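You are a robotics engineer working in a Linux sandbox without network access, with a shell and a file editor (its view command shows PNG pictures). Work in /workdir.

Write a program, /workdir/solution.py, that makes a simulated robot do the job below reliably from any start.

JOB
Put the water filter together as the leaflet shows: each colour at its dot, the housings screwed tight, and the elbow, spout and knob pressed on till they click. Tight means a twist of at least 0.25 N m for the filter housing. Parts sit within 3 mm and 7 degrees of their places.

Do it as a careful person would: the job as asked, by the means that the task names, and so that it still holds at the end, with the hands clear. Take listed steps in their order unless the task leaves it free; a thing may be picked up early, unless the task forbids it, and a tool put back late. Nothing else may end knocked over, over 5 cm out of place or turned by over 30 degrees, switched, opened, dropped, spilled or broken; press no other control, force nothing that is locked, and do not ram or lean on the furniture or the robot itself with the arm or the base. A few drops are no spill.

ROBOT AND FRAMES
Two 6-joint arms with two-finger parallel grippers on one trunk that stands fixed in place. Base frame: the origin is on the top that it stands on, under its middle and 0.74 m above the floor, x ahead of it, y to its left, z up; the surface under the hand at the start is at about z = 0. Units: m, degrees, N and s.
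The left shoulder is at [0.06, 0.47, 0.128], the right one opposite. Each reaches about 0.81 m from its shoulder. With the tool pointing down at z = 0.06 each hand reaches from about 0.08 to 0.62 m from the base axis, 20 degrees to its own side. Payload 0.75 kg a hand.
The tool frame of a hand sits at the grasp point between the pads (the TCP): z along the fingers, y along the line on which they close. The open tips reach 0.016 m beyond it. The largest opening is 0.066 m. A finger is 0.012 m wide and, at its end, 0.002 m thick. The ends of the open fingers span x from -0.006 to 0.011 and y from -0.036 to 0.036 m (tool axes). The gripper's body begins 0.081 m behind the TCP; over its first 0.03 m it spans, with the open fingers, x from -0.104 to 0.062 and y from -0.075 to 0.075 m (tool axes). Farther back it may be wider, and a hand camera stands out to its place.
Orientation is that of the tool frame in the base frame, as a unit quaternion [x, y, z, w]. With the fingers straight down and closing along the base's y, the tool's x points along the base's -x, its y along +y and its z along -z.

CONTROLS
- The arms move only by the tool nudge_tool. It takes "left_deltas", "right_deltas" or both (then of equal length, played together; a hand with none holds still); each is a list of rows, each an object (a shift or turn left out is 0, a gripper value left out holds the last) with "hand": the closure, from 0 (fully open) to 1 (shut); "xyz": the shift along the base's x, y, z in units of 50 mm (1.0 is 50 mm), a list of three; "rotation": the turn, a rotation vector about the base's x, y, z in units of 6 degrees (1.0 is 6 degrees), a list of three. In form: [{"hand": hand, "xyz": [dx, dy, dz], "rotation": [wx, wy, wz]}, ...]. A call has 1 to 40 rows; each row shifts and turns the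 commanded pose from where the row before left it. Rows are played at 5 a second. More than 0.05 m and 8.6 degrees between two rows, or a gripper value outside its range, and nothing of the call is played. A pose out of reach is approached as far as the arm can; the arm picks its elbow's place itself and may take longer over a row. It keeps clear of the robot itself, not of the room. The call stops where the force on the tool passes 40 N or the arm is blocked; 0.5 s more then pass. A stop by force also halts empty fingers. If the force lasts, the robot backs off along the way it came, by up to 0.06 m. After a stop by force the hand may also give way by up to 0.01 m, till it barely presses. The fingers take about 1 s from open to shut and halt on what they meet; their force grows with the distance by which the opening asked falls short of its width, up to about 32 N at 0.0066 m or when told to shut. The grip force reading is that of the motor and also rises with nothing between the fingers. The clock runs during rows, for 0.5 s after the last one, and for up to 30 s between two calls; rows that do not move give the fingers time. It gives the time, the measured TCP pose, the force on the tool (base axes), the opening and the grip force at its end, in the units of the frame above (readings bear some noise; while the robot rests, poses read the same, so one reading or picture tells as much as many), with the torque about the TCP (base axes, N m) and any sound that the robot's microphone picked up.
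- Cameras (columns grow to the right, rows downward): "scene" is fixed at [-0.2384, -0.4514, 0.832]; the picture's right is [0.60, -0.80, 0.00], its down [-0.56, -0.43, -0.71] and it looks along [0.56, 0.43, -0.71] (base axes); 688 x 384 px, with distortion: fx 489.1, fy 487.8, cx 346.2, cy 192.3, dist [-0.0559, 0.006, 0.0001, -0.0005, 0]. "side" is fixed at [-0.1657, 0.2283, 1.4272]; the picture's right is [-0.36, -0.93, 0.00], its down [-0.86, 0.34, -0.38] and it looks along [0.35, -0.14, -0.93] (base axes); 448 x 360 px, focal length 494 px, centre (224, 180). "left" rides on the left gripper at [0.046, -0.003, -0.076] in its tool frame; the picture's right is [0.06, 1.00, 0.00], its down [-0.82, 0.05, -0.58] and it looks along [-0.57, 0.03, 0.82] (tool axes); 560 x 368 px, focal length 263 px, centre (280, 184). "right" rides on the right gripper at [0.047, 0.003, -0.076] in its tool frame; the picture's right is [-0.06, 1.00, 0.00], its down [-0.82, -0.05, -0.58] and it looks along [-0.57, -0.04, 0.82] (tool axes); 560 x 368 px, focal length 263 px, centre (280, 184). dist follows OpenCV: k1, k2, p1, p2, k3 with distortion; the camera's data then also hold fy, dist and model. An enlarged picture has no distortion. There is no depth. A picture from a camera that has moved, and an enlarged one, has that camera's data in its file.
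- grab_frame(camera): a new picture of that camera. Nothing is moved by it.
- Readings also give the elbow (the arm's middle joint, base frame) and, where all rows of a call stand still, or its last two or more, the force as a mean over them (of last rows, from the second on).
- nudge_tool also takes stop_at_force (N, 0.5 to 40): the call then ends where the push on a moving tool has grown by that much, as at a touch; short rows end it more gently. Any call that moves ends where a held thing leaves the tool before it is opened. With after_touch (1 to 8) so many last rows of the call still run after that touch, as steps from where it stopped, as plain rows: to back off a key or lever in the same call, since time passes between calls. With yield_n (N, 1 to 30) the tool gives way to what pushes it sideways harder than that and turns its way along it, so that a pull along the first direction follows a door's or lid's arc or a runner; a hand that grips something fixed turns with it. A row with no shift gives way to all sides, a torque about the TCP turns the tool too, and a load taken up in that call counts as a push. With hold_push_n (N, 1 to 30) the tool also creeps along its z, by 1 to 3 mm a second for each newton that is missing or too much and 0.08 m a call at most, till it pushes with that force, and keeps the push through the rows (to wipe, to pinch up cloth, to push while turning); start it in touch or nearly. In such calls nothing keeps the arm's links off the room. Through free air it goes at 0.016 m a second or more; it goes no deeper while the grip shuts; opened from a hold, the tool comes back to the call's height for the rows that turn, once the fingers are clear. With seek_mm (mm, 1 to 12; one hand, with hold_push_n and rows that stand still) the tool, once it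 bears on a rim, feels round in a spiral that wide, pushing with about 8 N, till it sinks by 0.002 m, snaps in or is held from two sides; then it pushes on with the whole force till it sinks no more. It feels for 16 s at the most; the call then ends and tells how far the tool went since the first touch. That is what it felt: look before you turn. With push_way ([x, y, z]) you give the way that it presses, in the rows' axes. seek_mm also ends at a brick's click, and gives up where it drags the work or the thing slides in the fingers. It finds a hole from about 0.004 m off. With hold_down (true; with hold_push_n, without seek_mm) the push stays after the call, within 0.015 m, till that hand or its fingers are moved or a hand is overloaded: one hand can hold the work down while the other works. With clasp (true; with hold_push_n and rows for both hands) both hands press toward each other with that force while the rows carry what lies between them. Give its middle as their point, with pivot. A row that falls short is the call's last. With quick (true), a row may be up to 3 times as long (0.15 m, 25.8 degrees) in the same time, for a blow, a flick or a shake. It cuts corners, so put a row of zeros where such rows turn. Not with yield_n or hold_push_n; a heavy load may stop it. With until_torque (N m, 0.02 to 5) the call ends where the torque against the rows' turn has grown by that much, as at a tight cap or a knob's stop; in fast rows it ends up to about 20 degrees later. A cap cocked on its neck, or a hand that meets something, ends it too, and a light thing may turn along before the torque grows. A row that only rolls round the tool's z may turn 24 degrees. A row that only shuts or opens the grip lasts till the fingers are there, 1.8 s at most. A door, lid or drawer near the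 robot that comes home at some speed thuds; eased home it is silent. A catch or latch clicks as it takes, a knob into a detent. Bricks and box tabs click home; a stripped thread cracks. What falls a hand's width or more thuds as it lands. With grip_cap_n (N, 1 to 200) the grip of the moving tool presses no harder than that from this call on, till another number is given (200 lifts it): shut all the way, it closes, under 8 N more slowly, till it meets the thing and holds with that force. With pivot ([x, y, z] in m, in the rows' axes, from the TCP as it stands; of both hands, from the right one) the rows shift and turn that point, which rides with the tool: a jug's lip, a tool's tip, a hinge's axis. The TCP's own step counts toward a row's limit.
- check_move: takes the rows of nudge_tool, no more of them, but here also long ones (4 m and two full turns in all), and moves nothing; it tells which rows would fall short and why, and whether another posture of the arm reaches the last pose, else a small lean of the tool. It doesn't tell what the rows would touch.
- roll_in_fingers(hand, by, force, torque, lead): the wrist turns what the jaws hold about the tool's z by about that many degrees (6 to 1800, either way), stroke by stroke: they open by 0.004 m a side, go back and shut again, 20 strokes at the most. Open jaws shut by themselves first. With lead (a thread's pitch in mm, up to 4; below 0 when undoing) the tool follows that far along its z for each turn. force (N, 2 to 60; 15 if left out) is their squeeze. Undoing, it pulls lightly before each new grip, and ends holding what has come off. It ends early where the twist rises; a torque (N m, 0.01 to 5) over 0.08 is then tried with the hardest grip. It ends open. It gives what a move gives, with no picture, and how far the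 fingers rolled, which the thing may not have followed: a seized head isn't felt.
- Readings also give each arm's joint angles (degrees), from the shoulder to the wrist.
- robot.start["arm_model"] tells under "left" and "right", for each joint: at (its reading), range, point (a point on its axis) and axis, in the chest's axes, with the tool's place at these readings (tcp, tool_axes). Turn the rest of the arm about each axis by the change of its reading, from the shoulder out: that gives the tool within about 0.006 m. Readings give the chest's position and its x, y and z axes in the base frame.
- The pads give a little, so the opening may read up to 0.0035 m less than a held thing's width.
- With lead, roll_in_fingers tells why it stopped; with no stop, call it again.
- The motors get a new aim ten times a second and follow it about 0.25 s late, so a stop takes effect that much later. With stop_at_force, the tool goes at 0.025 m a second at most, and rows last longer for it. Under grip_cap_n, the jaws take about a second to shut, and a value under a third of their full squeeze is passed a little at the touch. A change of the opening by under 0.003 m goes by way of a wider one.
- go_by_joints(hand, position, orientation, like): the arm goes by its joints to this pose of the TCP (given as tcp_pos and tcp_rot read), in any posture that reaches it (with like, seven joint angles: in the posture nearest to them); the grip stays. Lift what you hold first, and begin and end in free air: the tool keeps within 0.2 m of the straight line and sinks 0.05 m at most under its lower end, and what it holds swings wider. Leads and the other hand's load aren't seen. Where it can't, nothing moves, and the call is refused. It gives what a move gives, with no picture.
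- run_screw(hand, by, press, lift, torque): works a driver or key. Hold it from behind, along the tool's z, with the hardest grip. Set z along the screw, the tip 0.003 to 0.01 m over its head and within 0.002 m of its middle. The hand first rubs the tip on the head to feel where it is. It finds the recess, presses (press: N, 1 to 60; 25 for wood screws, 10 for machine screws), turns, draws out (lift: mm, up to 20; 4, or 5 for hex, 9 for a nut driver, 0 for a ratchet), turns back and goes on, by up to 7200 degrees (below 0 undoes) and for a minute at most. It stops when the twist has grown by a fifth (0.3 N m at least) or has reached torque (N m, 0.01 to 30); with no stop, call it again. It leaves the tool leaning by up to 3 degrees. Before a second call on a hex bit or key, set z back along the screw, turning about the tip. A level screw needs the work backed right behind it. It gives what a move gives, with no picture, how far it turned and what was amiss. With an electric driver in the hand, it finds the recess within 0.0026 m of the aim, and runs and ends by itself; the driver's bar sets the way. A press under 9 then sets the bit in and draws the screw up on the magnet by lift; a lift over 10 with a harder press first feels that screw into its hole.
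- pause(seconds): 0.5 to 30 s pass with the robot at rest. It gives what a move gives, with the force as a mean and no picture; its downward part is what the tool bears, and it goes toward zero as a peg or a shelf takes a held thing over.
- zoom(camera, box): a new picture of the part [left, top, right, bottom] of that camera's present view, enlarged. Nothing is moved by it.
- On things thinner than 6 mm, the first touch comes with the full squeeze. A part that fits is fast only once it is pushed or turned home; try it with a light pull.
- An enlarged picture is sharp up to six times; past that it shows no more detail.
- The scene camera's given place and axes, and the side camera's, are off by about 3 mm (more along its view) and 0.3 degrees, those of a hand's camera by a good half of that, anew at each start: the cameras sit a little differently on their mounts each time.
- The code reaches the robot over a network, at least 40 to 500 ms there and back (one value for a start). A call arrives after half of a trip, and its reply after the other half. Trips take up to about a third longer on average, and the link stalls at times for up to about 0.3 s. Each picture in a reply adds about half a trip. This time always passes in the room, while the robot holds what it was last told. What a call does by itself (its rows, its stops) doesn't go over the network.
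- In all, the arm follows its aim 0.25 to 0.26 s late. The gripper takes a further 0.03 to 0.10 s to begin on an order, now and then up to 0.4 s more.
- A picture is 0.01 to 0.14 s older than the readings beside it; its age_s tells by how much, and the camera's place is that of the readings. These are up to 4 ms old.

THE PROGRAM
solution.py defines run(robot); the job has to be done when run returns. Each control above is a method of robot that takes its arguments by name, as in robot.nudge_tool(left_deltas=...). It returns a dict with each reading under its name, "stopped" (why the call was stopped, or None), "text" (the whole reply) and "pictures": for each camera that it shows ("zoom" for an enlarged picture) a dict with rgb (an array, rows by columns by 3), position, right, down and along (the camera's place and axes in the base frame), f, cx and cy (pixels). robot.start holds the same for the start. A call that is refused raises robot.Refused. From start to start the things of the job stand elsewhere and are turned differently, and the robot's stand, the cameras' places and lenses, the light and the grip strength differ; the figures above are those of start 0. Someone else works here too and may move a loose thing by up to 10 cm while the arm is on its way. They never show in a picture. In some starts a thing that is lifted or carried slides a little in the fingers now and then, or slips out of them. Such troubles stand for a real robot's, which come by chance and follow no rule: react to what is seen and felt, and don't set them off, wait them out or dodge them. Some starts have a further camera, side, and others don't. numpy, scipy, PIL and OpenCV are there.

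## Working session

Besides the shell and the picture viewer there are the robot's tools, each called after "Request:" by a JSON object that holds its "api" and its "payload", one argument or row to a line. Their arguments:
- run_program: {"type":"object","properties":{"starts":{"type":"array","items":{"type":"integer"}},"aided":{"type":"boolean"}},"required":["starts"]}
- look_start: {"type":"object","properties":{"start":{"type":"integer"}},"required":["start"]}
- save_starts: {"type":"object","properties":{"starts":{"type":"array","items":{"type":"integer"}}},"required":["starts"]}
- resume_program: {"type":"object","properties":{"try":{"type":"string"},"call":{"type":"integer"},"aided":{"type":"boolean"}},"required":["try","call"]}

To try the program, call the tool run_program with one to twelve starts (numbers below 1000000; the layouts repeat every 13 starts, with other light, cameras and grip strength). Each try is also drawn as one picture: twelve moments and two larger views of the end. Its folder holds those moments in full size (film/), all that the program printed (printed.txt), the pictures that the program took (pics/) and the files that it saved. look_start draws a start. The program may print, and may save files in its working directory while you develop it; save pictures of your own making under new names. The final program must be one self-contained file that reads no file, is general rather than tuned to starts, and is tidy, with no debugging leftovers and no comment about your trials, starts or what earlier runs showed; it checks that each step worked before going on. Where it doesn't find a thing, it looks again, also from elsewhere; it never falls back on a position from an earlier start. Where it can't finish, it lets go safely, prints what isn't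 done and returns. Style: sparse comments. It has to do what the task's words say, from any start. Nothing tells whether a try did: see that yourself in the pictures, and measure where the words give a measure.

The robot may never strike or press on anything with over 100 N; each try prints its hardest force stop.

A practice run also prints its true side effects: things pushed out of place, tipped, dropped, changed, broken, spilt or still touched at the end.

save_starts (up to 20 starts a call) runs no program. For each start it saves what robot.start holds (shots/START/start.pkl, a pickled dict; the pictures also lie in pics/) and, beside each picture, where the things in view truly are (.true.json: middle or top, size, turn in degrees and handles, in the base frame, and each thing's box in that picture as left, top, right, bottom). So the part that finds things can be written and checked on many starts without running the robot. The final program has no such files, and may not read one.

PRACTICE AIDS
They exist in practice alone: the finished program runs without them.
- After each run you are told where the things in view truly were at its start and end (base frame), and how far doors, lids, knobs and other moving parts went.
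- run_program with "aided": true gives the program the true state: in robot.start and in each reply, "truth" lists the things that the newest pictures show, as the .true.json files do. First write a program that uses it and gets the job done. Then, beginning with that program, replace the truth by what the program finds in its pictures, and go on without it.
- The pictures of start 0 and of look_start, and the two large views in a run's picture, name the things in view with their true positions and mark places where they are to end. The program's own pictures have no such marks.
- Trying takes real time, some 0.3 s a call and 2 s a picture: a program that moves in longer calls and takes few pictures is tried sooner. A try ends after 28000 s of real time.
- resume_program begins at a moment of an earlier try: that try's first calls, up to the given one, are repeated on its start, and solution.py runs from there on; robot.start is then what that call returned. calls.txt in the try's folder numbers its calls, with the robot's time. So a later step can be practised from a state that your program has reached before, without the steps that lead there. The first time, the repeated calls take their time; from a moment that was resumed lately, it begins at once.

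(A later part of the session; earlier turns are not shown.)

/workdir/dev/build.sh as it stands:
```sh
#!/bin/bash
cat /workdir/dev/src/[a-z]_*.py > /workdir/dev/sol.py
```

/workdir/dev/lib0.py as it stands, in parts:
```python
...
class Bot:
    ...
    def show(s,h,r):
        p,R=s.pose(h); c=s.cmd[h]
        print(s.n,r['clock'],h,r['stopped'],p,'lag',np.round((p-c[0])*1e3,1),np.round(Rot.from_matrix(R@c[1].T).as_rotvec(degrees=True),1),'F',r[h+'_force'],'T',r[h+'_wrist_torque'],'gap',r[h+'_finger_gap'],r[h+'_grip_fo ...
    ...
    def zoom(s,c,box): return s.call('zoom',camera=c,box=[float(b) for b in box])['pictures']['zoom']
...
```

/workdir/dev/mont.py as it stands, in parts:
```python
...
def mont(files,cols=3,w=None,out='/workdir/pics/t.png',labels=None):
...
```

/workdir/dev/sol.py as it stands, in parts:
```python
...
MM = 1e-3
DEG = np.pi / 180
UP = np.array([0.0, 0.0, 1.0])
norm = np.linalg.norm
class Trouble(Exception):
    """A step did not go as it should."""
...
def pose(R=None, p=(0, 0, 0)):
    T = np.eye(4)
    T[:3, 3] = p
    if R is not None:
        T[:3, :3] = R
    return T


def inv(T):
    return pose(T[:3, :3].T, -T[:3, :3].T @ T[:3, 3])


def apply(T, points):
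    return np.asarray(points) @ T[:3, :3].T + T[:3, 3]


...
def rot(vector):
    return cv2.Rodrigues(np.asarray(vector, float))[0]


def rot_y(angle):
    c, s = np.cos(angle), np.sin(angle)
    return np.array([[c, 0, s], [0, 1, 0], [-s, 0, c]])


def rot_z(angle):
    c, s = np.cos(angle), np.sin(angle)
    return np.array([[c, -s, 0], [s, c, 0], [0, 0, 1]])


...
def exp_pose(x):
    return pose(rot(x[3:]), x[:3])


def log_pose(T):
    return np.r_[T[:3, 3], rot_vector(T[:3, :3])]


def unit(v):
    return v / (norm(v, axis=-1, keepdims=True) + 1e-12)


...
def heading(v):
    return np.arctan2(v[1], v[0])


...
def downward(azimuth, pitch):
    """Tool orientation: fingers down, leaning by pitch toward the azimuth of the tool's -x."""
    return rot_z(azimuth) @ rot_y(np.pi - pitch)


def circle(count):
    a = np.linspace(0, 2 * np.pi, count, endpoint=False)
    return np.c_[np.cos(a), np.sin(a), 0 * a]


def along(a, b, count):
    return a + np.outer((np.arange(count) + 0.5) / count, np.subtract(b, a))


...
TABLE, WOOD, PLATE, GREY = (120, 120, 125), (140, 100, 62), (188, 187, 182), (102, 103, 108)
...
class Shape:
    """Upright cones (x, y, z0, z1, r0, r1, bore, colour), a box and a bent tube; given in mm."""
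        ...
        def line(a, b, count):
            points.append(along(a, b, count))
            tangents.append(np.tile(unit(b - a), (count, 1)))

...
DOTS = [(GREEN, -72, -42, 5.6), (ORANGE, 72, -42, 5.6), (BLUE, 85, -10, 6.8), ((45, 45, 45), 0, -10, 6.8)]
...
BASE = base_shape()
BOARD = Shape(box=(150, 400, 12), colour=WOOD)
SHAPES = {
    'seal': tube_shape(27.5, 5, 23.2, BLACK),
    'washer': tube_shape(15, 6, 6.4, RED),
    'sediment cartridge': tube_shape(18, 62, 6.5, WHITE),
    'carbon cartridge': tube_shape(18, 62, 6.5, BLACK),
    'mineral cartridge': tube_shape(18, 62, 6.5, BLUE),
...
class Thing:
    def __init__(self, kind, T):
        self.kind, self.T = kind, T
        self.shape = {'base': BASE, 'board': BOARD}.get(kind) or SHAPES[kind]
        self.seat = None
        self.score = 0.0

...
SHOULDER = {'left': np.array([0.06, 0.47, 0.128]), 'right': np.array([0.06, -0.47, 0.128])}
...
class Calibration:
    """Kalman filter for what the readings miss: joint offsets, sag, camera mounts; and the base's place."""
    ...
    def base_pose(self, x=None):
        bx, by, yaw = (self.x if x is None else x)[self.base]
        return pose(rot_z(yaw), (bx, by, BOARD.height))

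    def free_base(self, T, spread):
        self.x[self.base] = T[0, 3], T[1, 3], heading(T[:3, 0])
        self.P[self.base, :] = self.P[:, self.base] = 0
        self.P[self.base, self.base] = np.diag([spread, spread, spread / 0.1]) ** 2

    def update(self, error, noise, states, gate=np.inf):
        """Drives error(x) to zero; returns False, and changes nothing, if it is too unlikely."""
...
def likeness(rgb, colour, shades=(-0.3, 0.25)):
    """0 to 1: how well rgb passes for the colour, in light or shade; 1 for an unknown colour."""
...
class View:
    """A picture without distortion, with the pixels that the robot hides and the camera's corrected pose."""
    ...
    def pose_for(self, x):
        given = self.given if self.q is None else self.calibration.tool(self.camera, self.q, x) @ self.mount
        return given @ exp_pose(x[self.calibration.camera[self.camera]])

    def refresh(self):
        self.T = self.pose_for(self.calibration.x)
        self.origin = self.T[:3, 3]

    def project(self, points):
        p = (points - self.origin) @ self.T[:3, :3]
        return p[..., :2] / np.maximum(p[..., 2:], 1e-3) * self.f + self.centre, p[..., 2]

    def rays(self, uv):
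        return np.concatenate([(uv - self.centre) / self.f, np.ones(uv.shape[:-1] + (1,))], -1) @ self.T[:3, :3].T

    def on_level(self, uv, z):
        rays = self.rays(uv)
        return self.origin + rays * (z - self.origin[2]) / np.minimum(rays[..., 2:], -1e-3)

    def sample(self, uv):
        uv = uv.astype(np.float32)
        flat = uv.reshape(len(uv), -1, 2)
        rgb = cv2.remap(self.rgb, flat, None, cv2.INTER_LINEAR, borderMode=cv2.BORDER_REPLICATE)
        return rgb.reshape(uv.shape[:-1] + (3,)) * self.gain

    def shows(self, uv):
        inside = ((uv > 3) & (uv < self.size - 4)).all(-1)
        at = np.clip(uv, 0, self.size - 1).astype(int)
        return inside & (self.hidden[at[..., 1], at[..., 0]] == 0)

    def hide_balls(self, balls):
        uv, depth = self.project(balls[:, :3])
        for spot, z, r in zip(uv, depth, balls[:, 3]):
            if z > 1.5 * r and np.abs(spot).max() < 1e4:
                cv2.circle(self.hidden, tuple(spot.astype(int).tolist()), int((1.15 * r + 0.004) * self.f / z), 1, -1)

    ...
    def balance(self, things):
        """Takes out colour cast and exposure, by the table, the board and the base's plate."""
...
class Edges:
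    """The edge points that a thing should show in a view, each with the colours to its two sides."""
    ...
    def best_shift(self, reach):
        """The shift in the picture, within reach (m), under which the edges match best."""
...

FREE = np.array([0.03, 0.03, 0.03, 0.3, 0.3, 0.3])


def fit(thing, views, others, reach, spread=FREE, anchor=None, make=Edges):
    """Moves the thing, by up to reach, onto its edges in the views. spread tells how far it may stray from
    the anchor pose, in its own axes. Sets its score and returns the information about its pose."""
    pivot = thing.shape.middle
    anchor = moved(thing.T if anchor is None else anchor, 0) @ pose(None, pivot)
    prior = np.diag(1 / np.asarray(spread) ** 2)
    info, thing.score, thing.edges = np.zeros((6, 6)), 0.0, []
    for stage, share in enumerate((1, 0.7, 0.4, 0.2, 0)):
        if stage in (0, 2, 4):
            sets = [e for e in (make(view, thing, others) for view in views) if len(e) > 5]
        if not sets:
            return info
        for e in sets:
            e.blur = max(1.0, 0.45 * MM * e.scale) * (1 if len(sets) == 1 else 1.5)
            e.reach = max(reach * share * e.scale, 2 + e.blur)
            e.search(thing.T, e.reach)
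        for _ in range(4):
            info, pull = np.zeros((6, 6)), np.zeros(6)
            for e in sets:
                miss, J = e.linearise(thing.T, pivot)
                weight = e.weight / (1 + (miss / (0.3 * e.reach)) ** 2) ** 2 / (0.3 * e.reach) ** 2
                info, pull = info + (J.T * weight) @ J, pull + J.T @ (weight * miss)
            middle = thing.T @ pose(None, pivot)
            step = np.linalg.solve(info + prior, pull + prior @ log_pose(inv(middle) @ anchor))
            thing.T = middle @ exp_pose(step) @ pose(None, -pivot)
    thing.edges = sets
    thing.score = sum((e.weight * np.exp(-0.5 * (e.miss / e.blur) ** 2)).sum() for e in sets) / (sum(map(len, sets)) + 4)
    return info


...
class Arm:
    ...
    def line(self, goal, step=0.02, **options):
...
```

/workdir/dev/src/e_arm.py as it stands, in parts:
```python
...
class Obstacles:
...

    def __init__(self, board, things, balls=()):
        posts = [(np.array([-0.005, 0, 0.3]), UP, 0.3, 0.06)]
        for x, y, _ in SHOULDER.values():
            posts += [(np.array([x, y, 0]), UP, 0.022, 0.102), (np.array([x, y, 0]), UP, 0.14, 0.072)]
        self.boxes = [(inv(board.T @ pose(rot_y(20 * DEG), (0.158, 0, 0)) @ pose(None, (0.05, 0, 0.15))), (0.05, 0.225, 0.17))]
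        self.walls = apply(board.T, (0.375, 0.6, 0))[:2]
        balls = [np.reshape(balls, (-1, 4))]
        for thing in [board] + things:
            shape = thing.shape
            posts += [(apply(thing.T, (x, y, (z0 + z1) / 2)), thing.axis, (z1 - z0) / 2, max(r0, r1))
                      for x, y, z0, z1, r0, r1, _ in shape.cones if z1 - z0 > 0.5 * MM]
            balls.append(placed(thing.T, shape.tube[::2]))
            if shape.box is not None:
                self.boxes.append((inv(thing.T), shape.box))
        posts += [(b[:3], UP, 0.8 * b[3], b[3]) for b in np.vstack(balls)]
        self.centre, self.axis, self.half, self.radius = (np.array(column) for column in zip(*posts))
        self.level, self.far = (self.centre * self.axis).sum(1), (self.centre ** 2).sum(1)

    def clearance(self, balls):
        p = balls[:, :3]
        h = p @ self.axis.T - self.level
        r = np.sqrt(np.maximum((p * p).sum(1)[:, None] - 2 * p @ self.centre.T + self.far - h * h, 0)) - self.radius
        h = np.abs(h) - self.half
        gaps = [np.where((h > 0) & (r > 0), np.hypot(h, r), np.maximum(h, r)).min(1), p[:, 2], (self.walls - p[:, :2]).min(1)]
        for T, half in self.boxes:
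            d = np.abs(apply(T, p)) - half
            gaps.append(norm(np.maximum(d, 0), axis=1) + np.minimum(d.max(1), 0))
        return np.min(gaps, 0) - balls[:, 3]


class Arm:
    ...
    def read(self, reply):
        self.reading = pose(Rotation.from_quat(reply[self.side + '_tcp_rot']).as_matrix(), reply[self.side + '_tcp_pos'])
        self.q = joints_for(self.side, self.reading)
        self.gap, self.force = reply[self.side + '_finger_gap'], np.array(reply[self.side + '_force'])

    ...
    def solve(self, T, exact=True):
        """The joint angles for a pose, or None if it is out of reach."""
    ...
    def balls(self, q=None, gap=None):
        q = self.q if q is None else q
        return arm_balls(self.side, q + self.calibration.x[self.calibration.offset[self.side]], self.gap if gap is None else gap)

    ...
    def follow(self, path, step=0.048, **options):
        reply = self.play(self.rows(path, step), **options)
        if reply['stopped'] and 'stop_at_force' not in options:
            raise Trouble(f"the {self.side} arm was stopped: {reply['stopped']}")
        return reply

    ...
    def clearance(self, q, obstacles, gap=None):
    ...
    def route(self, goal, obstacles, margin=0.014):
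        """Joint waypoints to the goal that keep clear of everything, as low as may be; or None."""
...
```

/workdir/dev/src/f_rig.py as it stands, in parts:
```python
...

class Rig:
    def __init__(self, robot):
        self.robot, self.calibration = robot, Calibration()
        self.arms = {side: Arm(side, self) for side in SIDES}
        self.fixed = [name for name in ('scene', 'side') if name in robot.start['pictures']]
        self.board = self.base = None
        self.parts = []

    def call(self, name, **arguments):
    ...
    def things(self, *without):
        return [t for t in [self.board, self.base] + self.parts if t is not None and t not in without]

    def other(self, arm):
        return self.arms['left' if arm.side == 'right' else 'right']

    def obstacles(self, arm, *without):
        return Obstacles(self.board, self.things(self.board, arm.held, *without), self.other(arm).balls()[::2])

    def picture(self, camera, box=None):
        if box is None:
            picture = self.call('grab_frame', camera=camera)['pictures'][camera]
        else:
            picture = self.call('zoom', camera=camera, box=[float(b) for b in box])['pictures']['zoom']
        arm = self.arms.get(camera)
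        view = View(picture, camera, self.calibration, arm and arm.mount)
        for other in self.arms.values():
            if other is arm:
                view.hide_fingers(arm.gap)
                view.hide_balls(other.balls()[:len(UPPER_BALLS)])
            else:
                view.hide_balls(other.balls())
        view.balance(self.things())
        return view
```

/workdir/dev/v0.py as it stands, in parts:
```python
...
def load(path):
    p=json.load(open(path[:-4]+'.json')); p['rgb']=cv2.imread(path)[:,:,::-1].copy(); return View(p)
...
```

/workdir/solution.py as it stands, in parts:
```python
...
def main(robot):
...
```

View /workdir/pics/t.png

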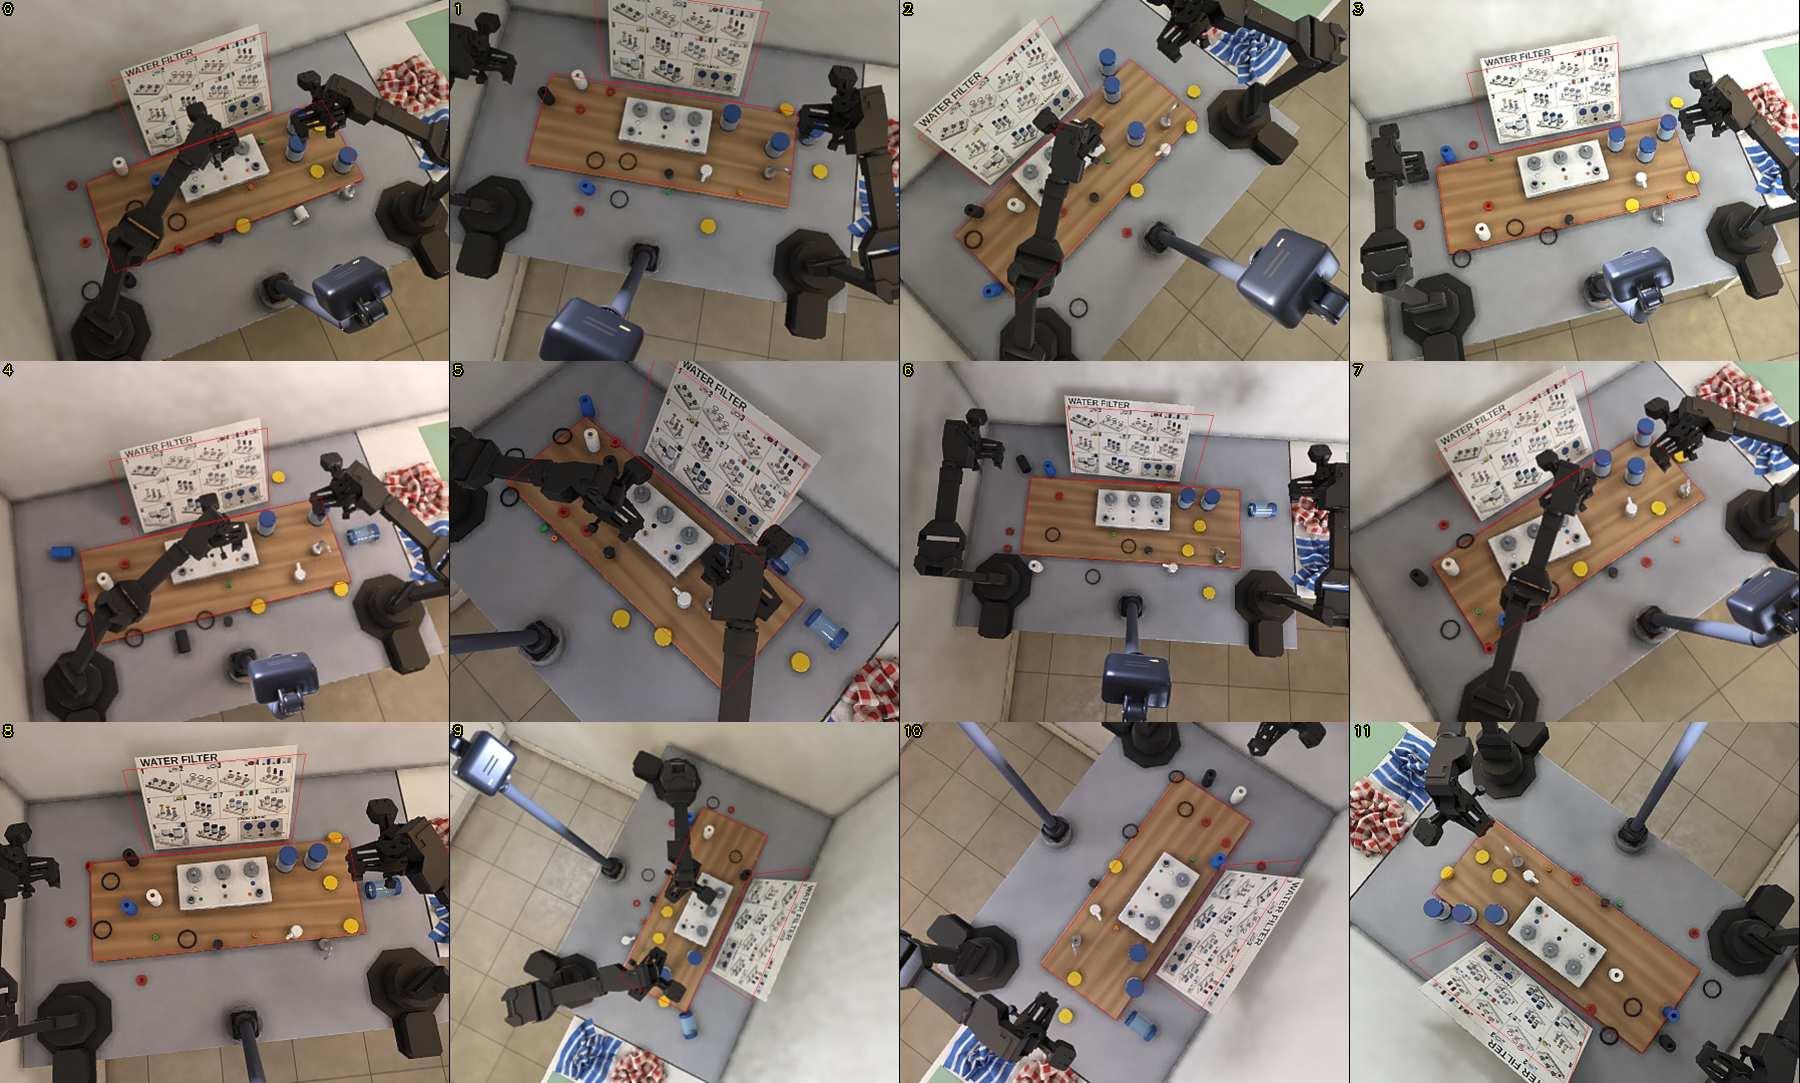

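```bash
cd /workdir/dev; cat > t2.py <<'EOF'
from sol import *
import pickle
from scipy.optimize import least_squares
np.set_printoptions(suppress=True,linewidth=200,precision=3)
import json
p=json.load(open('../runs/002_start1/pics/000_scene.json')); print(p['position'])
import glob
for f in sorted(glob.glob('../runs/002_start1/pics/*zoom.png')):
    a=cv2.imread(f); b=cv2.imread('../runs/002_start1/z_leaf.png')
    if a.shape==b.shape and np.abs(a.astype(int)-b).mean()<3:
        p=json.load(open(f[:-3]+'json')); p['rgb']=a; v=View(p,'scene',Calibration()); print(f)
        obs=np.array([(157,148),(448,22),(527,222),(278,370)])
        def r(x):
            T=pose(rot_z(x[2])@rot_y(x[3]),(x[0],x[1],0.003)); w,h=x[4]/2,x[5]
            return (v.project(apply(T,[(0,w,h),(0,-w,h),(0,-w,0),(0,w,0)]))[0]-obs).ravel()
        s=least_squares(r,[.55,0,0,.4,.4,.3]); print(s.x,s.x[2:4]/DEG,s.fun); print(a[300,400],a[100,330],a[340,230])
for s,uv in ((8,[(243,300),(258,358)]),(1,[(197,258),(170,312)]),(9,[(162,146),(50,55)]),(10,[(157,108),(75,0)])):
    st=pickle.load(open(f'../shots/{s}/start.pkl','rb')); v=View(st['pictures']['side'],'side',Calibration())
    for u in uv:
        d=v.rays(np.array(u,float)); t=-v.origin[1]/d[1]; print(s,v.origin,v.origin+t*d)
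EOF
python3 t2.py
```

```text
[-0.2611, 0.458, 0.9157]
../runs/002_start1/pics/001_zoom.png
[ 0.542  0.007 -0.011  0.523  0.417  0.302] [-0.633 29.991] [ 0.047  0.556 -0.159 -0.586  0.211  0.548 -0.085 -0.537]
[63 61 62] [182 193 200] [66 67 69]
8 [0.073 0.048 1.154] [ 0.002  0.    -0.004]
8 [0.073 0.048 1.154] [-0.079  0.     0.375]
1 [-0.028 -0.087  1.145] [-0.003  0.    -0.063]
1 [-0.028 -0.087  1.145] [-0.12   0.     0.376]
9 [ 0.346 -0.135  1.2  ] [0.    0.    0.037]
9 [ 0.346 -0.135  1.2  ] [-0.117  0.     0.637]
10 [ 0.413 -0.197  1.143] [0.003 0.    0.041]
10 [ 0.413 -0.197  1.143] [-0.087  0.     0.514]
```

```bash
cd /workdir/dev/src; python3 - <<'EOF'
import re
def sub(f,a,b):
    s=open(f).read(); assert s.count(a)==1,(f,a,s.count(a)); open(f,'w').write(s.replace(a,b))
sub('b_shapes.py',"BOARD = Shape(box=(150, 400, 12), colour=WOOD)\n","BOARD = Shape(box=(150, 400, 12), colour=WOOD)\nLEAFLET = Shape(box=(148.5, 209, 2), colour=(200, 197, 190))\n")
sub('b_shapes.py',"{'base': BASE, 'board': BOARD}.get(kind) or SHAPES[kind]","{'base': BASE, 'board': BOARD, 'leaflet': LEAFLET}.get(kind) or SHAPES[kind]")
sub('d_view.py',"def fit(thing, views, others, reach, spread=FREE, anchor=None, make=Edges):","def fit(thing, views, others, reach, spread=FREE, anchor=None, axes=np.eye(3), make=Edges):")
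sub('d_view.py',"the anchor pose, in its own axes. Sets","the anchor pose, along and about the axes. Sets")
sub('d_view.py',"    prior = np.diag(1 / np.asarray(spread) ** 2)\n","    turn = np.kron(np.eye(2), axes.T @ thing.T[:3, :3])\n    prior = turn.T @ np.diag(1 / np.asarray(spread) ** 2) @ turn\n")
sub('d_view.py',"FREE = np.array([0.03, 0.03, 0.03, 0.3, 0.3, 0.3])\n","FREE = np.array([0.03, 0.03, 0.03, 0.3, 0.3, 0.3])\nLEVEL = np.array([0.03, 0.03, 0.0005, 0.003, 0.003, 0.3])\n")
sub('e_arm.py',"""        self.boxes = [(inv(board.T @ pose(rot_y(20 * DEG), (0.158, 0, 0)) @ pose(None, (0.05, 0, 0.15))), (0.05, 0.225, 0.17))]
""","""        self.boxes = []
""")
sub('e_arm.py',"""            if shape.box is not None:
                self.boxes.append((inv(thing.T), shape.box))
""","""            if shape is LEAFLET:
                self.boxes.append((inv(thing.T @ pose(None, -0.05 * UP)), shape.box + [0.008, 0.008, 0.054]))
            elif shape.box is not None:
                self.boxes.append((inv(thing.T), shape.box))
""")
sub('e_arm.py',"def __init__(self, board, things, balls=()):","def __init__(self, board, things, balls=(), floor=0.0):")
sub('e_arm.py',"        self.boxes = []\n","        self.boxes, self.floor = [], floor\n")
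sub('e_arm.py',"p[:, 2], (self.walls","p[:, 2] - self.floor,\n                (self.walls")
sub('f_rig.py',"self.board = self.base = None\n","self.board = self.leaflet = self.base = None\n        self.floor = TALLEST\n")
sub('f_rig.py',"[self.board, self.base] + self.parts","[self.board, self.leaflet, self.base] + self.parts")
sub('f_rig.py',"self.other(arm).balls()[::2])","self.other(arm).balls()[::2], self.floor)")
sub('f_rig.py',"class Rig:","TALLEST = 0.14\nPOLE = np.c_[along(np.array([0, 0, 0.0]), (-0.14, 0, 0.75), 30), np.r_[0.045, 0.035, np.full(28, 0.025)]]\n\n\nclass Rig:")
sub('f_rig.py',"        view.balance(self.things())\n","        view.hide_balls(POLE)\n        view.balance(self.things())\n")
EOF
cat >> f_rig.py <<'EOF'
    def tiles(self, camera, low, high, scale):
        """Enlarged pictures, at about scale px a metre, that cover a stretch of the table."""
        whole = View(self.robot.start['pictures'][camera], camera, self.calibration)
        grid = np.mgrid[low[0]:high[0]:12j, low[1]:high[1]:20j, 0.03:0.03:1j].reshape(3, -1).T
        uv, depth = whole.project(grid)
        size = whole.size / np.clip(scale * np.median(depth) / whole.f, 1.05, 6)
        uv = np.clip(uv, 0, whole.size)
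        first, last = np.maximum(uv.min(0) - 8, 0), np.minimum(uv.max(0) + 8, whole.size)
        counts = np.ceil((last - first - 0.25 * size) / (0.75 * size)).astype(int)
        views = []
        for index in np.ndindex(*np.maximum(counts, 1)):
            share = np.where(counts > 1, np.array(index) / np.maximum(counts - 1, 1), 0.5)
            corner = np.clip(first + (last - first - size) * share, 0, whole.size - size)
            if (np.abs(uv - corner - size / 2) < 0.45 * size).all(1).any():
                views.append(self.picture(camera, np.r_[corner, corner + size]))
        return views

    def travel(self, arm, goal):
        path = arm.route(goal, self.obstacles(arm))
        if path is None:
            raise Trouble(f'the {arm.side} arm finds no free way')
        arm.follow(path)

    def park(self, arm, waist=0.0):
        goal = np.array([waist * np.sign(SHOULDER[arm.side][1]), -8, 85, 0, 100, 0]) * DEG
        if np.abs(goal - arm.q).max() > 8 * DEG:
            self.travel(arm, goal)

    def viewpoint(self, arm, spot, distance, turn=0.0, pitch=0.0, below=18.0):
        """Joint angles that show the spot from that distance, about as wished; or None."""
        obstacles = self.obstacles(arm)
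        aim = apply(arm.mount, (0, 0, 0)) + distance * rot_y(-below * DEG)[:, 2]
        changes = itertools.product((0, 20, -20, 45, -45, 90, -90, 135, -135), (0, 10, -10, 20, -20, 35, -35))
        for swing, lean in sorted(changes, key=lambda c: abs(c[0]) + 3 * abs(c[1])):
            R = downward(heading(spot - SHOULDER[arm.side]) + (turn + swing) * DEG, (pitch + lean) * DEG)
            q = arm.solve(pose(R, spot - R @ aim))
            if q is not None and q[2] > 35 * DEG and arm.clearance(q, obstacles) > 0.015:
                return q

    def look(self, arm, spot, distance, **wishes):
        q = self.viewpoint(arm, np.asarray(spot, float), distance, **wishes)
        if q is None:
            raise Trouble(f'the {arm.side} arm cannot look there')
        self.travel(arm, q)
        return self.picture(arm.side)

    def sight_fingers(self, arm, view):
        """Corrects the hand camera's mount by where the fingertips show."""
        tool, cal = Thing('knob', self.calibration.tool(arm.side, view.q)), self.calibration
        tool.gap, middle = arm.gap, pose(None, tool.shape.middle)
        info = fit(tool, [view], [], 0.005, np.r_[[0.004] * 3, [0.01] * 3], make=FingerEdges)
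        if tool.score > 0.55:
            seen = inv(view.T) @ tool.T @ middle
            noise = np.linalg.inv(info / 2 + np.diag([1e3] * 3 + [10] * 3)) + np.diag([0.3 * MM] * 3 + [0.5 * DEG] * 3) ** 2
            states = cal.camera[arm.side]
            cal.update(lambda x: log_pose(inv(seen) @ inv(arm.mount @ exp_pose(x[states])) @ middle), noise, [states], 30)
            view.refresh()
        return tool.score

    def sight_base(self, view, reach):
        """Fits the base in the view and lets the calibration learn from it; True if that went well."""
        cal = self.calibration
        view.refresh()
        base, others = Thing('base', cal.base_pose()), self.things(self.base)
        if reach > 0.008:
            edges = Edges(view, base, others)
            if len(edges) < 40:
                return False
            shift = edges.best_shift(reach)[0] / view.f
            base.T = view.T @ pose(rot((-shift[1], shift[0], 0))) @ inv(view.T) @ base.T
            fit(base, [view], others, 0.008)
        info = fit(base, [view], others, 0.003)
        if base.score < 0.4 or sum(map(len, base.edges)) < 50:
            return False
        middle = pose(None, BASE.middle)
        seen = inv(view.T) @ base.T @ middle
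        lever = np.eye(6)
        lever[:3, 3:] = np.cross(np.eye(3), inv(seen)[:3, 3])
        noise = np.linalg.inv(info / 3 + np.diag([1e2] * 3 + [1] * 3)) + lever @ np.diag([0.3 * MM] * 3 + [0.07 * DEG] * 3) ** 2 @ lever.T
        states = [cal.camera[view.camera], cal.base] + ([] if view.q is None else [cal.offset[view.camera], cal.sag[view.camera]])
        good = cal.update(lambda x: log_pose(inv(seen) @ inv(view.pose_for(x)) @ cal.base_pose(x) @ middle), noise, states, 60)
        self.base.T = cal.base_pose()
        view.refresh()
        return good


EOF
cat > g_find.py <<'EOF'
# ---------------------------------------------------------------- finding things

def find_board(views):
    cell = 0.005
    grid = np.moveaxis(np.mgrid[-0.1:0.9:cell, -0.7:0.7:cell, BOARD.height:BOARD.height:1j][..., 0], 0, -1)
    votes = np.zeros(grid.shape[:2], np.float32)
    for view in views:
        uv, _ = view.project(grid)
        votes += view.shows(uv) * (likeness(view.sample(uv), WOOD) - 0.25)
    votes[(grid[..., 0] < 0) | (np.abs(grid[..., 1]) > 0.58)] = -0.25
    options = []
    for yaw in np.arange(-30, 31, 2) * DEG:
        local = np.moveaxis(np.mgrid[-0.45:0.4501:cell, -0.45:0.4501:cell], 0, -1) @ rot_z(yaw)[:2, :2]
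        sums = cv2.filter2D(votes, -1, (np.abs(local) < BOARD.box[:2]).all(-1).astype(np.float32), borderType=cv2.BORDER_CONSTANT)
        options.append((sums.max(), yaw, grid[np.unravel_index(sums.argmax(), sums.shape)]))
    _, yaw, spot = max(options, key=lambda o: o[0])
    board = Thing('board', pose(rot_z(yaw), spot * [1, 1, 0]))
    fit(board, views, [], 0.015, LEVEL)
    return board


def find_leaflet(views, board):
    """The leaflet leans back behind the board."""
    options = []
    for y, yaw in itertools.product((-0.08, -0.04, 0, 0.04, 0.08), (-8, 0, 8)):
        T = board.T @ pose(rot_z(yaw * DEG), (0.175, y, 0)) @ pose(rot_y(-60 * DEG)) @ pose(None, (LEAFLET.box[0], 0, 0))
        options.append(Thing('leaflet', T))
        fit(options[-1], views, [board], 0.025, LEVEL)
    return max(options, key=lambda t: t.score)


def blobs(view, colour, level, smallest, largest, shades=(-0.6, 0.3)):
    """Patches of a colour whose area (m2), if they are at that level, is within bounds: their pixels."""
    mask = (likeness(cv2.blur(view.rgb, (3, 3)) * view.gain, colour, shades) > 0.4) & (view.hidden == 0)
    count, labels, stats, centres = cv2.connectedComponentsWithStats(mask.astype(np.uint8))
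    spots = view.on_level(centres, level)
    area = stats[:, 4] * (view.project(spots)[1] / view.f) ** 2
    good = (area > smallest) & (area < largest) & (stats[:, 4] > 5) & (np.abs(spots[:, :2] - [0.33, 0]) < [0.42, 0.62]).all(1)
    for i in np.flatnonzero(good[1:]) + 1:
        x, y, w, h, _ = stats[i]
        yield np.argwhere(labels[y:y + h, x:x + w] == i)[:, ::-1] + np.array([x, y], float)


def find_base(views, others):
    """Any two of its coloured dots tell where the base may be; its edges decide."""
    options = []
    level = BOARD.height + BASE.height
    for view in views:
        seen = [[view.on_level(b.mean(0), level) for b in blobs(view, dot[0], level, 1.5e-5, 3e-4)] for dot in DOTS[:3]]
        for i, j in ((0, 1), (0, 2), (1, 2)):
            a, b = (np.array([*DOTS[k][1:3], 0]) * MM for k in (i, j))
            for p, q in itertools.product(seen[i], seen[j]):
                if abs(norm(q - p) - norm(b - a)) < 0.002 + 0.04 * norm(b - a):
                    R = rot_z(heading(q - p) - heading(b - a))
                    base = Thing('base', pose(R, ((p + q) / 2 - R @ (a + b) / 2) * [1, 1, 0] + UP * BOARD.height))
                    if not any(t.score > 0.5 and norm(t.T - base.T) < 0.1 for t in options):
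                        fit(base, [view], others, 0.008, LEVEL * [1, 1, 6, 3, 3, 1])
                        options.append(base)
    return max([t for t in options if t.score > 0.4], key=lambda t: t.score * sum(map(len, t.edges)), default=None)


EOF
cat > h_survey.py <<'EOF'
TABLE_LOW, TABLE_HIGH = (0.02, -0.56), (0.66, 0.58)


class Survey(Rig):
    def first_look(self):
        """Finds the board, the leaflet and the base with the fixed cameras; returns their enlarged pictures."""
        views = [self.picture(camera) for camera in self.fixed]
        self.board = find_board(views)
        self.leaflet = find_leaflet(views, self.board)
        for arm in self.arms.values():
            self.sight_fingers(arm, self.picture(arm.side))
            self.park(arm)
        views = [view for camera in self.fixed for view in self.tiles(camera, TABLE_LOW, TABLE_HIGH, 1100)]
        self.base = find_base(views, self.things())
        if self.base is None:
            raise Trouble('the base is not to be seen')
        self.calibration.free_base(self.base.T, 0.02)
        for camera in self.fixed:
            for view in self.tiles(camera, self.base.centre - 0.02, self.base.centre + 0.02, 1200)[:1]:
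                views.append(view)
                self.sight_base(view, 0.015)
        return views

    def calibrate(self, arm):
        """Looks at the base from varied postures; returns the pictures."""
        views, sighted = [], 0
        near = self.base.centre + 0.04 * unit((SHOULDER[arm.side] - self.base.centre) * [1, 1, 0])
        for distance, turn, pitch, below in ((0.36, 0, 10, 20), (0.3, 60, 0, 16), (0.3, 130, -20, 16), (0.27, 0, -10, 14),
                                             (0.3, -70, 10, 16), (0.36, -25, 35, 20), (0.27, 25, 30, 16)):
            try:
                views.append(self.look(arm, near, distance, turn=turn * np.sign(SHOULDER[arm.side][1]), pitch=pitch, below=below))
            except Trouble:
                continue
            self.sight_fingers(arm, views[-1])
            sighted += self.sight_base(views[-1], 0.05 if sighted < 1 else 0.02 if sighted < 4 else 0.01)
        if sighted < 4:
            raise Trouble(f'the {arm.side} hand camera does not find the base')
        return views

    def scan(self, arm, turn=0.0):
        """Pictures of the arm's half of the table."""
        views = []
        for x, y in ((0.47, 0.27), (0.5, 0.45), (0.3, 0.42), (0.18, 0.3), (0.15, 0.1), (0.3, 0.2)):
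            try:
                views.append(self.look(arm, (x, y * np.sign(SHOULDER[arm.side][1]), 0), 0.34, turn=turn, pitch=0, below=17))
            except Trouble:
                continue
        return views


EOF
cd ..; ./build.sh
cat > harness.py <<'EOF'
"""dev only: records the robot's replies, logs to out.txt"""
import sys, pickle, time, contextlib, traceback, copy, numpy as np, cv2
np.set_printoptions(suppress=True,linewidth=220,precision=3)
class Refused(Exception): pass
def pack(r):
    r=dict(r); r['pictures']={k:{**p,'rgb':cv2.imencode('.png',np.asarray(p['rgb']),[cv2.IMWRITE_PNG_COMPRESSION,1])[1]} for k,p in (r.get('pictures') or {}).items()}; return r
def unpack(r):
    r=dict(r); r['pictures']={k:{**p,'rgb':cv2.imdecode(p['rgb'],1)} for k,p in r['pictures'].items()}; return r
class Rec:
    def __init__(s,robot):
        s.robot=robot; s.start=robot.start; s.Refused=robot.Refused; s.n=0; s.f=open('rec.pkl','wb'); pickle.dump(('start',{},pack(robot.start)),s.f); s.last=robot.start; s.clock=0
    def __getattr__(s,name):
        if name.startswith('__'): raise AttributeError(name)
        def call(**k):
            r=getattr(s.robot,name)(**k); s.n+=1; s.last=r; s.clock=r.get('clock',s.clock); pickle.dump((name,k,pack(r)),s.f); s.f.flush(); return r
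        return call
def records(d):
    out=[]
    with open(d+'/rec.pkl','rb') as f:
        while True:
            try: out.append(pickle.load(f))
            except Exception: return out
def save(obj,name,rig):
    r=rig.robot; rig.robot=None
    try: pickle.dump(obj,open(name,'wb'))
    finally: rig.robot=r
def logged(main):
    def run(robot):
        t=time.process_time()
        with open('out.txt','w',buffering=1) as f, contextlib.redirect_stdout(f):
            try: res=main(Rec(robot))
            except Exception: res=traceback.format_exc()[-600:]; print(traceback.format_exc())
        print(res,'cpu',round(time.process_time()-t))
    return run
EOF
cat > t3.py <<'EOF'
from sol import *
import pickle, time
from mont import mont
np.set_printoptions(suppress=True,linewidth=200,precision=3)
ims=[]
class Fake:
    def __init__(s,st): s.start=st
    def grab_frame(s,camera): return {'pictures':s.start['pictures']}
for s in range(13):
    st=pickle.load(open(f'../shots/{s}/start.pkl','rb')); rig=Survey(Fake(st)); t=time.time()
    vs=[rig.picture(c) for c in rig.fixed]
    out=[]
    for views in (vs,vs[:1]):
        b=find_board(views); l=find_leaflet(views,b); out+=[b.T[:2,3],round(heading(b.T[:3,0])/DEG,1),round(b.score,2),apply(l.T,(-.1485,0,0))[:2],round(heading(l.T[:3,0])/DEG,1),round(l.score,2),'|']
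    rig.board,rig.leaflet=b,l
    for a in rig.arms.values():
        out+=[round(rig.sight_fingers(a,rig.picture(a.side)),2),(rig.calibration.x[rig.calibration.camera[a.side]][:3]*1e3).round(1)]
    print(s,*out,round(time.time()-t,1))
    v=vs[0]; im=np.clip(v.rgb*v.gain,0,255).astype(np.uint8)[:,:,::-1].copy(); im[v.hidden>0]//=2; im[v.hidden>0,0]+=60
    for T in (b,l):
        for e in T.edges:
            for u,w,m in zip(e.uv,e.weight,e.miss): cv2.circle(im,tuple(u.round().astype(int).tolist()),2,(0,255,0) if w>0 and abs(m)<1.5 else (0,0,255),-1)
    ims.append(im)
for a in rig.arms.values():
    v=rig.picture(a.side); im=v.rgb[:,:,::-1].copy(); im[v.hidden>0,0]+=80; ims.append(im)
mont(ims,4,450,labels=[str(i) for i in range(15)])
EOF
python3 t3.py
```

```text
0 [0.371 0.017] -0.3 0.33 [ 0.55  -0.007] 0.9 0.66 | [0.371 0.016] -0.2 0.34 [ 0.551 -0.013] 1.5 0.55 | 0.82 [ 0.3 -0.6 -2.9] 0.87 [-1.3  1.4  1.2] 0.6
1 [0.357 0.016] -0.2 0.4 [0.549 0.013] 0.3 0.7 | [0.355 0.012] -0.5 0.38 [0.547 0.007] -0.5 0.7 | 0.75 [-0.7 -0.5  1.3] 0.86 [ 0.2 -0.3  0.8] 0.6
2 [0.313 0.014] 0.7 0.28 [0.496 0.028] -1.4 0.66 | [0.315 0.017] -0.1 0.25 [0.498 0.032] -0.8 0.67 | 0.87 [0.1 1.6 1.6] 0.8 [0.7 1.3 2.9] 0.6
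3 [0.368 0.016] -0.0 0.32 [ 0.554 -0.009] -0.9 0.72 | [0.373 0.014] 0.1 0.34 [ 0.555 -0.007] -0.7 0.65 | 0.82 [1.9 0.3 1.8] 0.85 [-0.6  1.  -0.7] 0.6
4 [0.313 0.017] 1.5 0.32 [ 0.496 -0.007] 2.8 0.64 | [0.305 0.014] -0.1 0.37 [ 0.492 -0.007] 1.6 0.69 | 0.82 [0.2 1.1 3.9] 0.81 [-1.9  1.6  0. ] 0.6
5 [0.364 0.022] -0.4 0.33 [ 0.548 -0.001] 1.2 0.54 | [0.365 0.022] -0.5 0.3 [0.547 0.012] 0.4 0.63 | 0.79 [1.  0.1 1. ] 0.78 [-1.1 -0.1  2.3] 0.6
6 [0.319 0.016] 0.4 0.29 [0.502 0.059] -2.1 0.61 | [0.321 0.024] 0.0 0.3 [0.509 0.064] 0.4 0.57 | 0.8 [-1.7  1.1  1.8] 0.86 [0.1 0.1 2.5] 0.6
7 [0.371 0.019] -0.4 0.3 [0.554 0.015] 0.2 0.65 | [0.372 0.016] -0.6 0.25 [0.555 0.018] 0.6 0.65 | 0.85 [ 0.1 -0.1  2.9] 0.83 [0.9 2.3 2.2] 0.7
8 [0.367 0.021] 0.3 0.26 [0.544 0.009] -0.6 0.64 | [0.367 0.022] 0.2 0.26 [0.545 0.025] 0.1 0.67 | 0.82 [-0.1  0.3  2.1] 0.84 [ 0.7  0.3 -1.5] 0.7
9 [0.357 0.019] 0.4 0.29 [0.541 0.01 ] 1.6 0.66 | [0.357 0.021] 0.4 0.35 [0.538 0.029] 0.4 0.57 | 0.8 [-0.5 -0.8  2.6] 0.81 [ 0.2 -0.2  2.4] 0.6
10 [0.363 0.014] -0.0 0.31 [0.538 0.013] 0.5 0.72 | [0.356 0.016] 0.2 0.18 [0.537 0.02 ] 1.0 0.67 | 0.75 [-1.2  0.1  0.5] 0.83 [-1.3  2.6 -0.5] 0.6
11 [0.365 0.022] 0.1 0.27 [0.544 0.048] -1.6 0.57 | [0.363 0.03 ] 0.4 0.22 [0.555 0.073] -1.7 0.65 | 0.79 [-1.3  1.5  0.7] 0.88 [ 0.1  0.  -2.4] 0.7
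12 [0.315 0.014] 0.1 0.21 [0.498 0.03 ] 1.2 0.78 | [0.314 0.011] 0.0 0.16 [0.499 0.03 ] 1.4 0.66 | 0.75 [-0.3  0.2  1.3] 0.91 [-0.8 -0.9 -1.6] 0.7
```

View /workdir/pics/t.png

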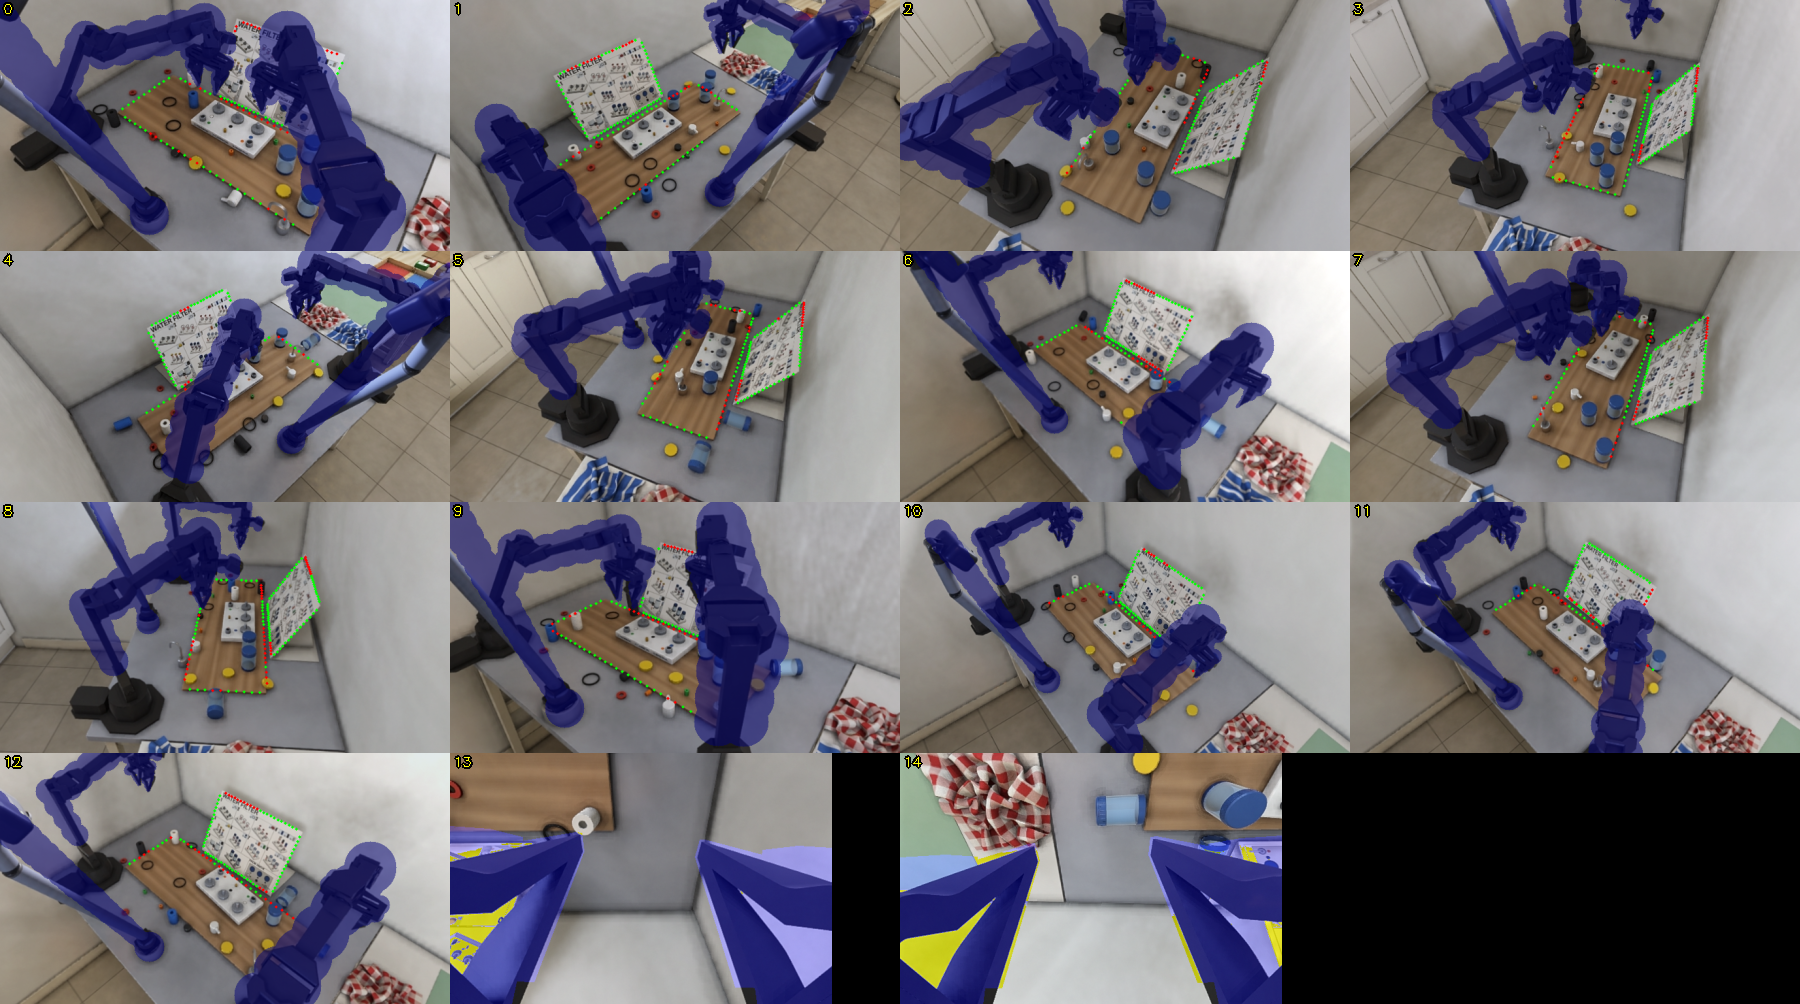

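```bash
cd /workdir/dev; cat > ed.py <<'EOF'
import glob
def sub(a,b,n=1):
    hits=[(f,open(f).read()) for f in sorted(glob.glob('/workdir/dev/src/*.py'))]
    c=sum(s.count(a) for f,s in hits); assert c==n,(a[:80],c)
    for f,s in hits:
        if a in s: open(f,'w').write(s.replace(a,b))
EOF
python3 - <<'EOF'
from ed import sub
sub("* MM + [0, tool.gap / 2, 0]","* MM + [0, tool.gap / 2 + 0.5 * MM, 0]")
sub("((24, -28), (30, -38),","((23, -32), (29, -41),")
sub("""                line(a + 0.04 * (b - a), b + 0.04 * (a - b), int(72 * norm(b - a) / (4 * self.box[:2].sum()) + 1))
""","""                for drop in (0, self.box[2]) if not len(self.cones) else (0,):
                    line(a + 0.04 * (b - a) - drop * UP, b + 0.04 * (a - b) - drop * UP, int(20 * norm(b - a) / self.box[:2].sum()))
""")
EOF
./build.sh; cat > ../solution.py <<'EOF'
import sys; sys.path.insert(0,'/workdir/dev')
from sol import *
import harness
@harness.logged
def run(robot):
    rig=Survey(robot); cal=rig.calibration
    sb=rig.sight_base
    def sight(v,r):
        cal.surprise=-1; g=sb(v,r); print('sight',v.camera,g,round(cal.surprise,1),cal.x[cal.base],robot.clock); return g
    rig.sight_base=sight
    views=rig.first_look(); print('first',len(views),rig.board.T[:2,3],rig.base.T[:2,3],robot.clock)
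    for arm in rig.arms.values():
        views+=rig.calibrate(arm); print(arm.side,cal.x[cal.offset[arm.side]]/DEG,cal.x[cal.sag[arm.side]]/DEG,cal.x[cal.camera[arm.side]]*1e3)
        views+=rig.scan(arm); rig.park(arm)
    del rig.sight_base
    harness.save((rig,views),'state.pkl',rig)
    return len(views),robot.clock,cal.x[cal.base]
EOF
```

```text
(no output)
```

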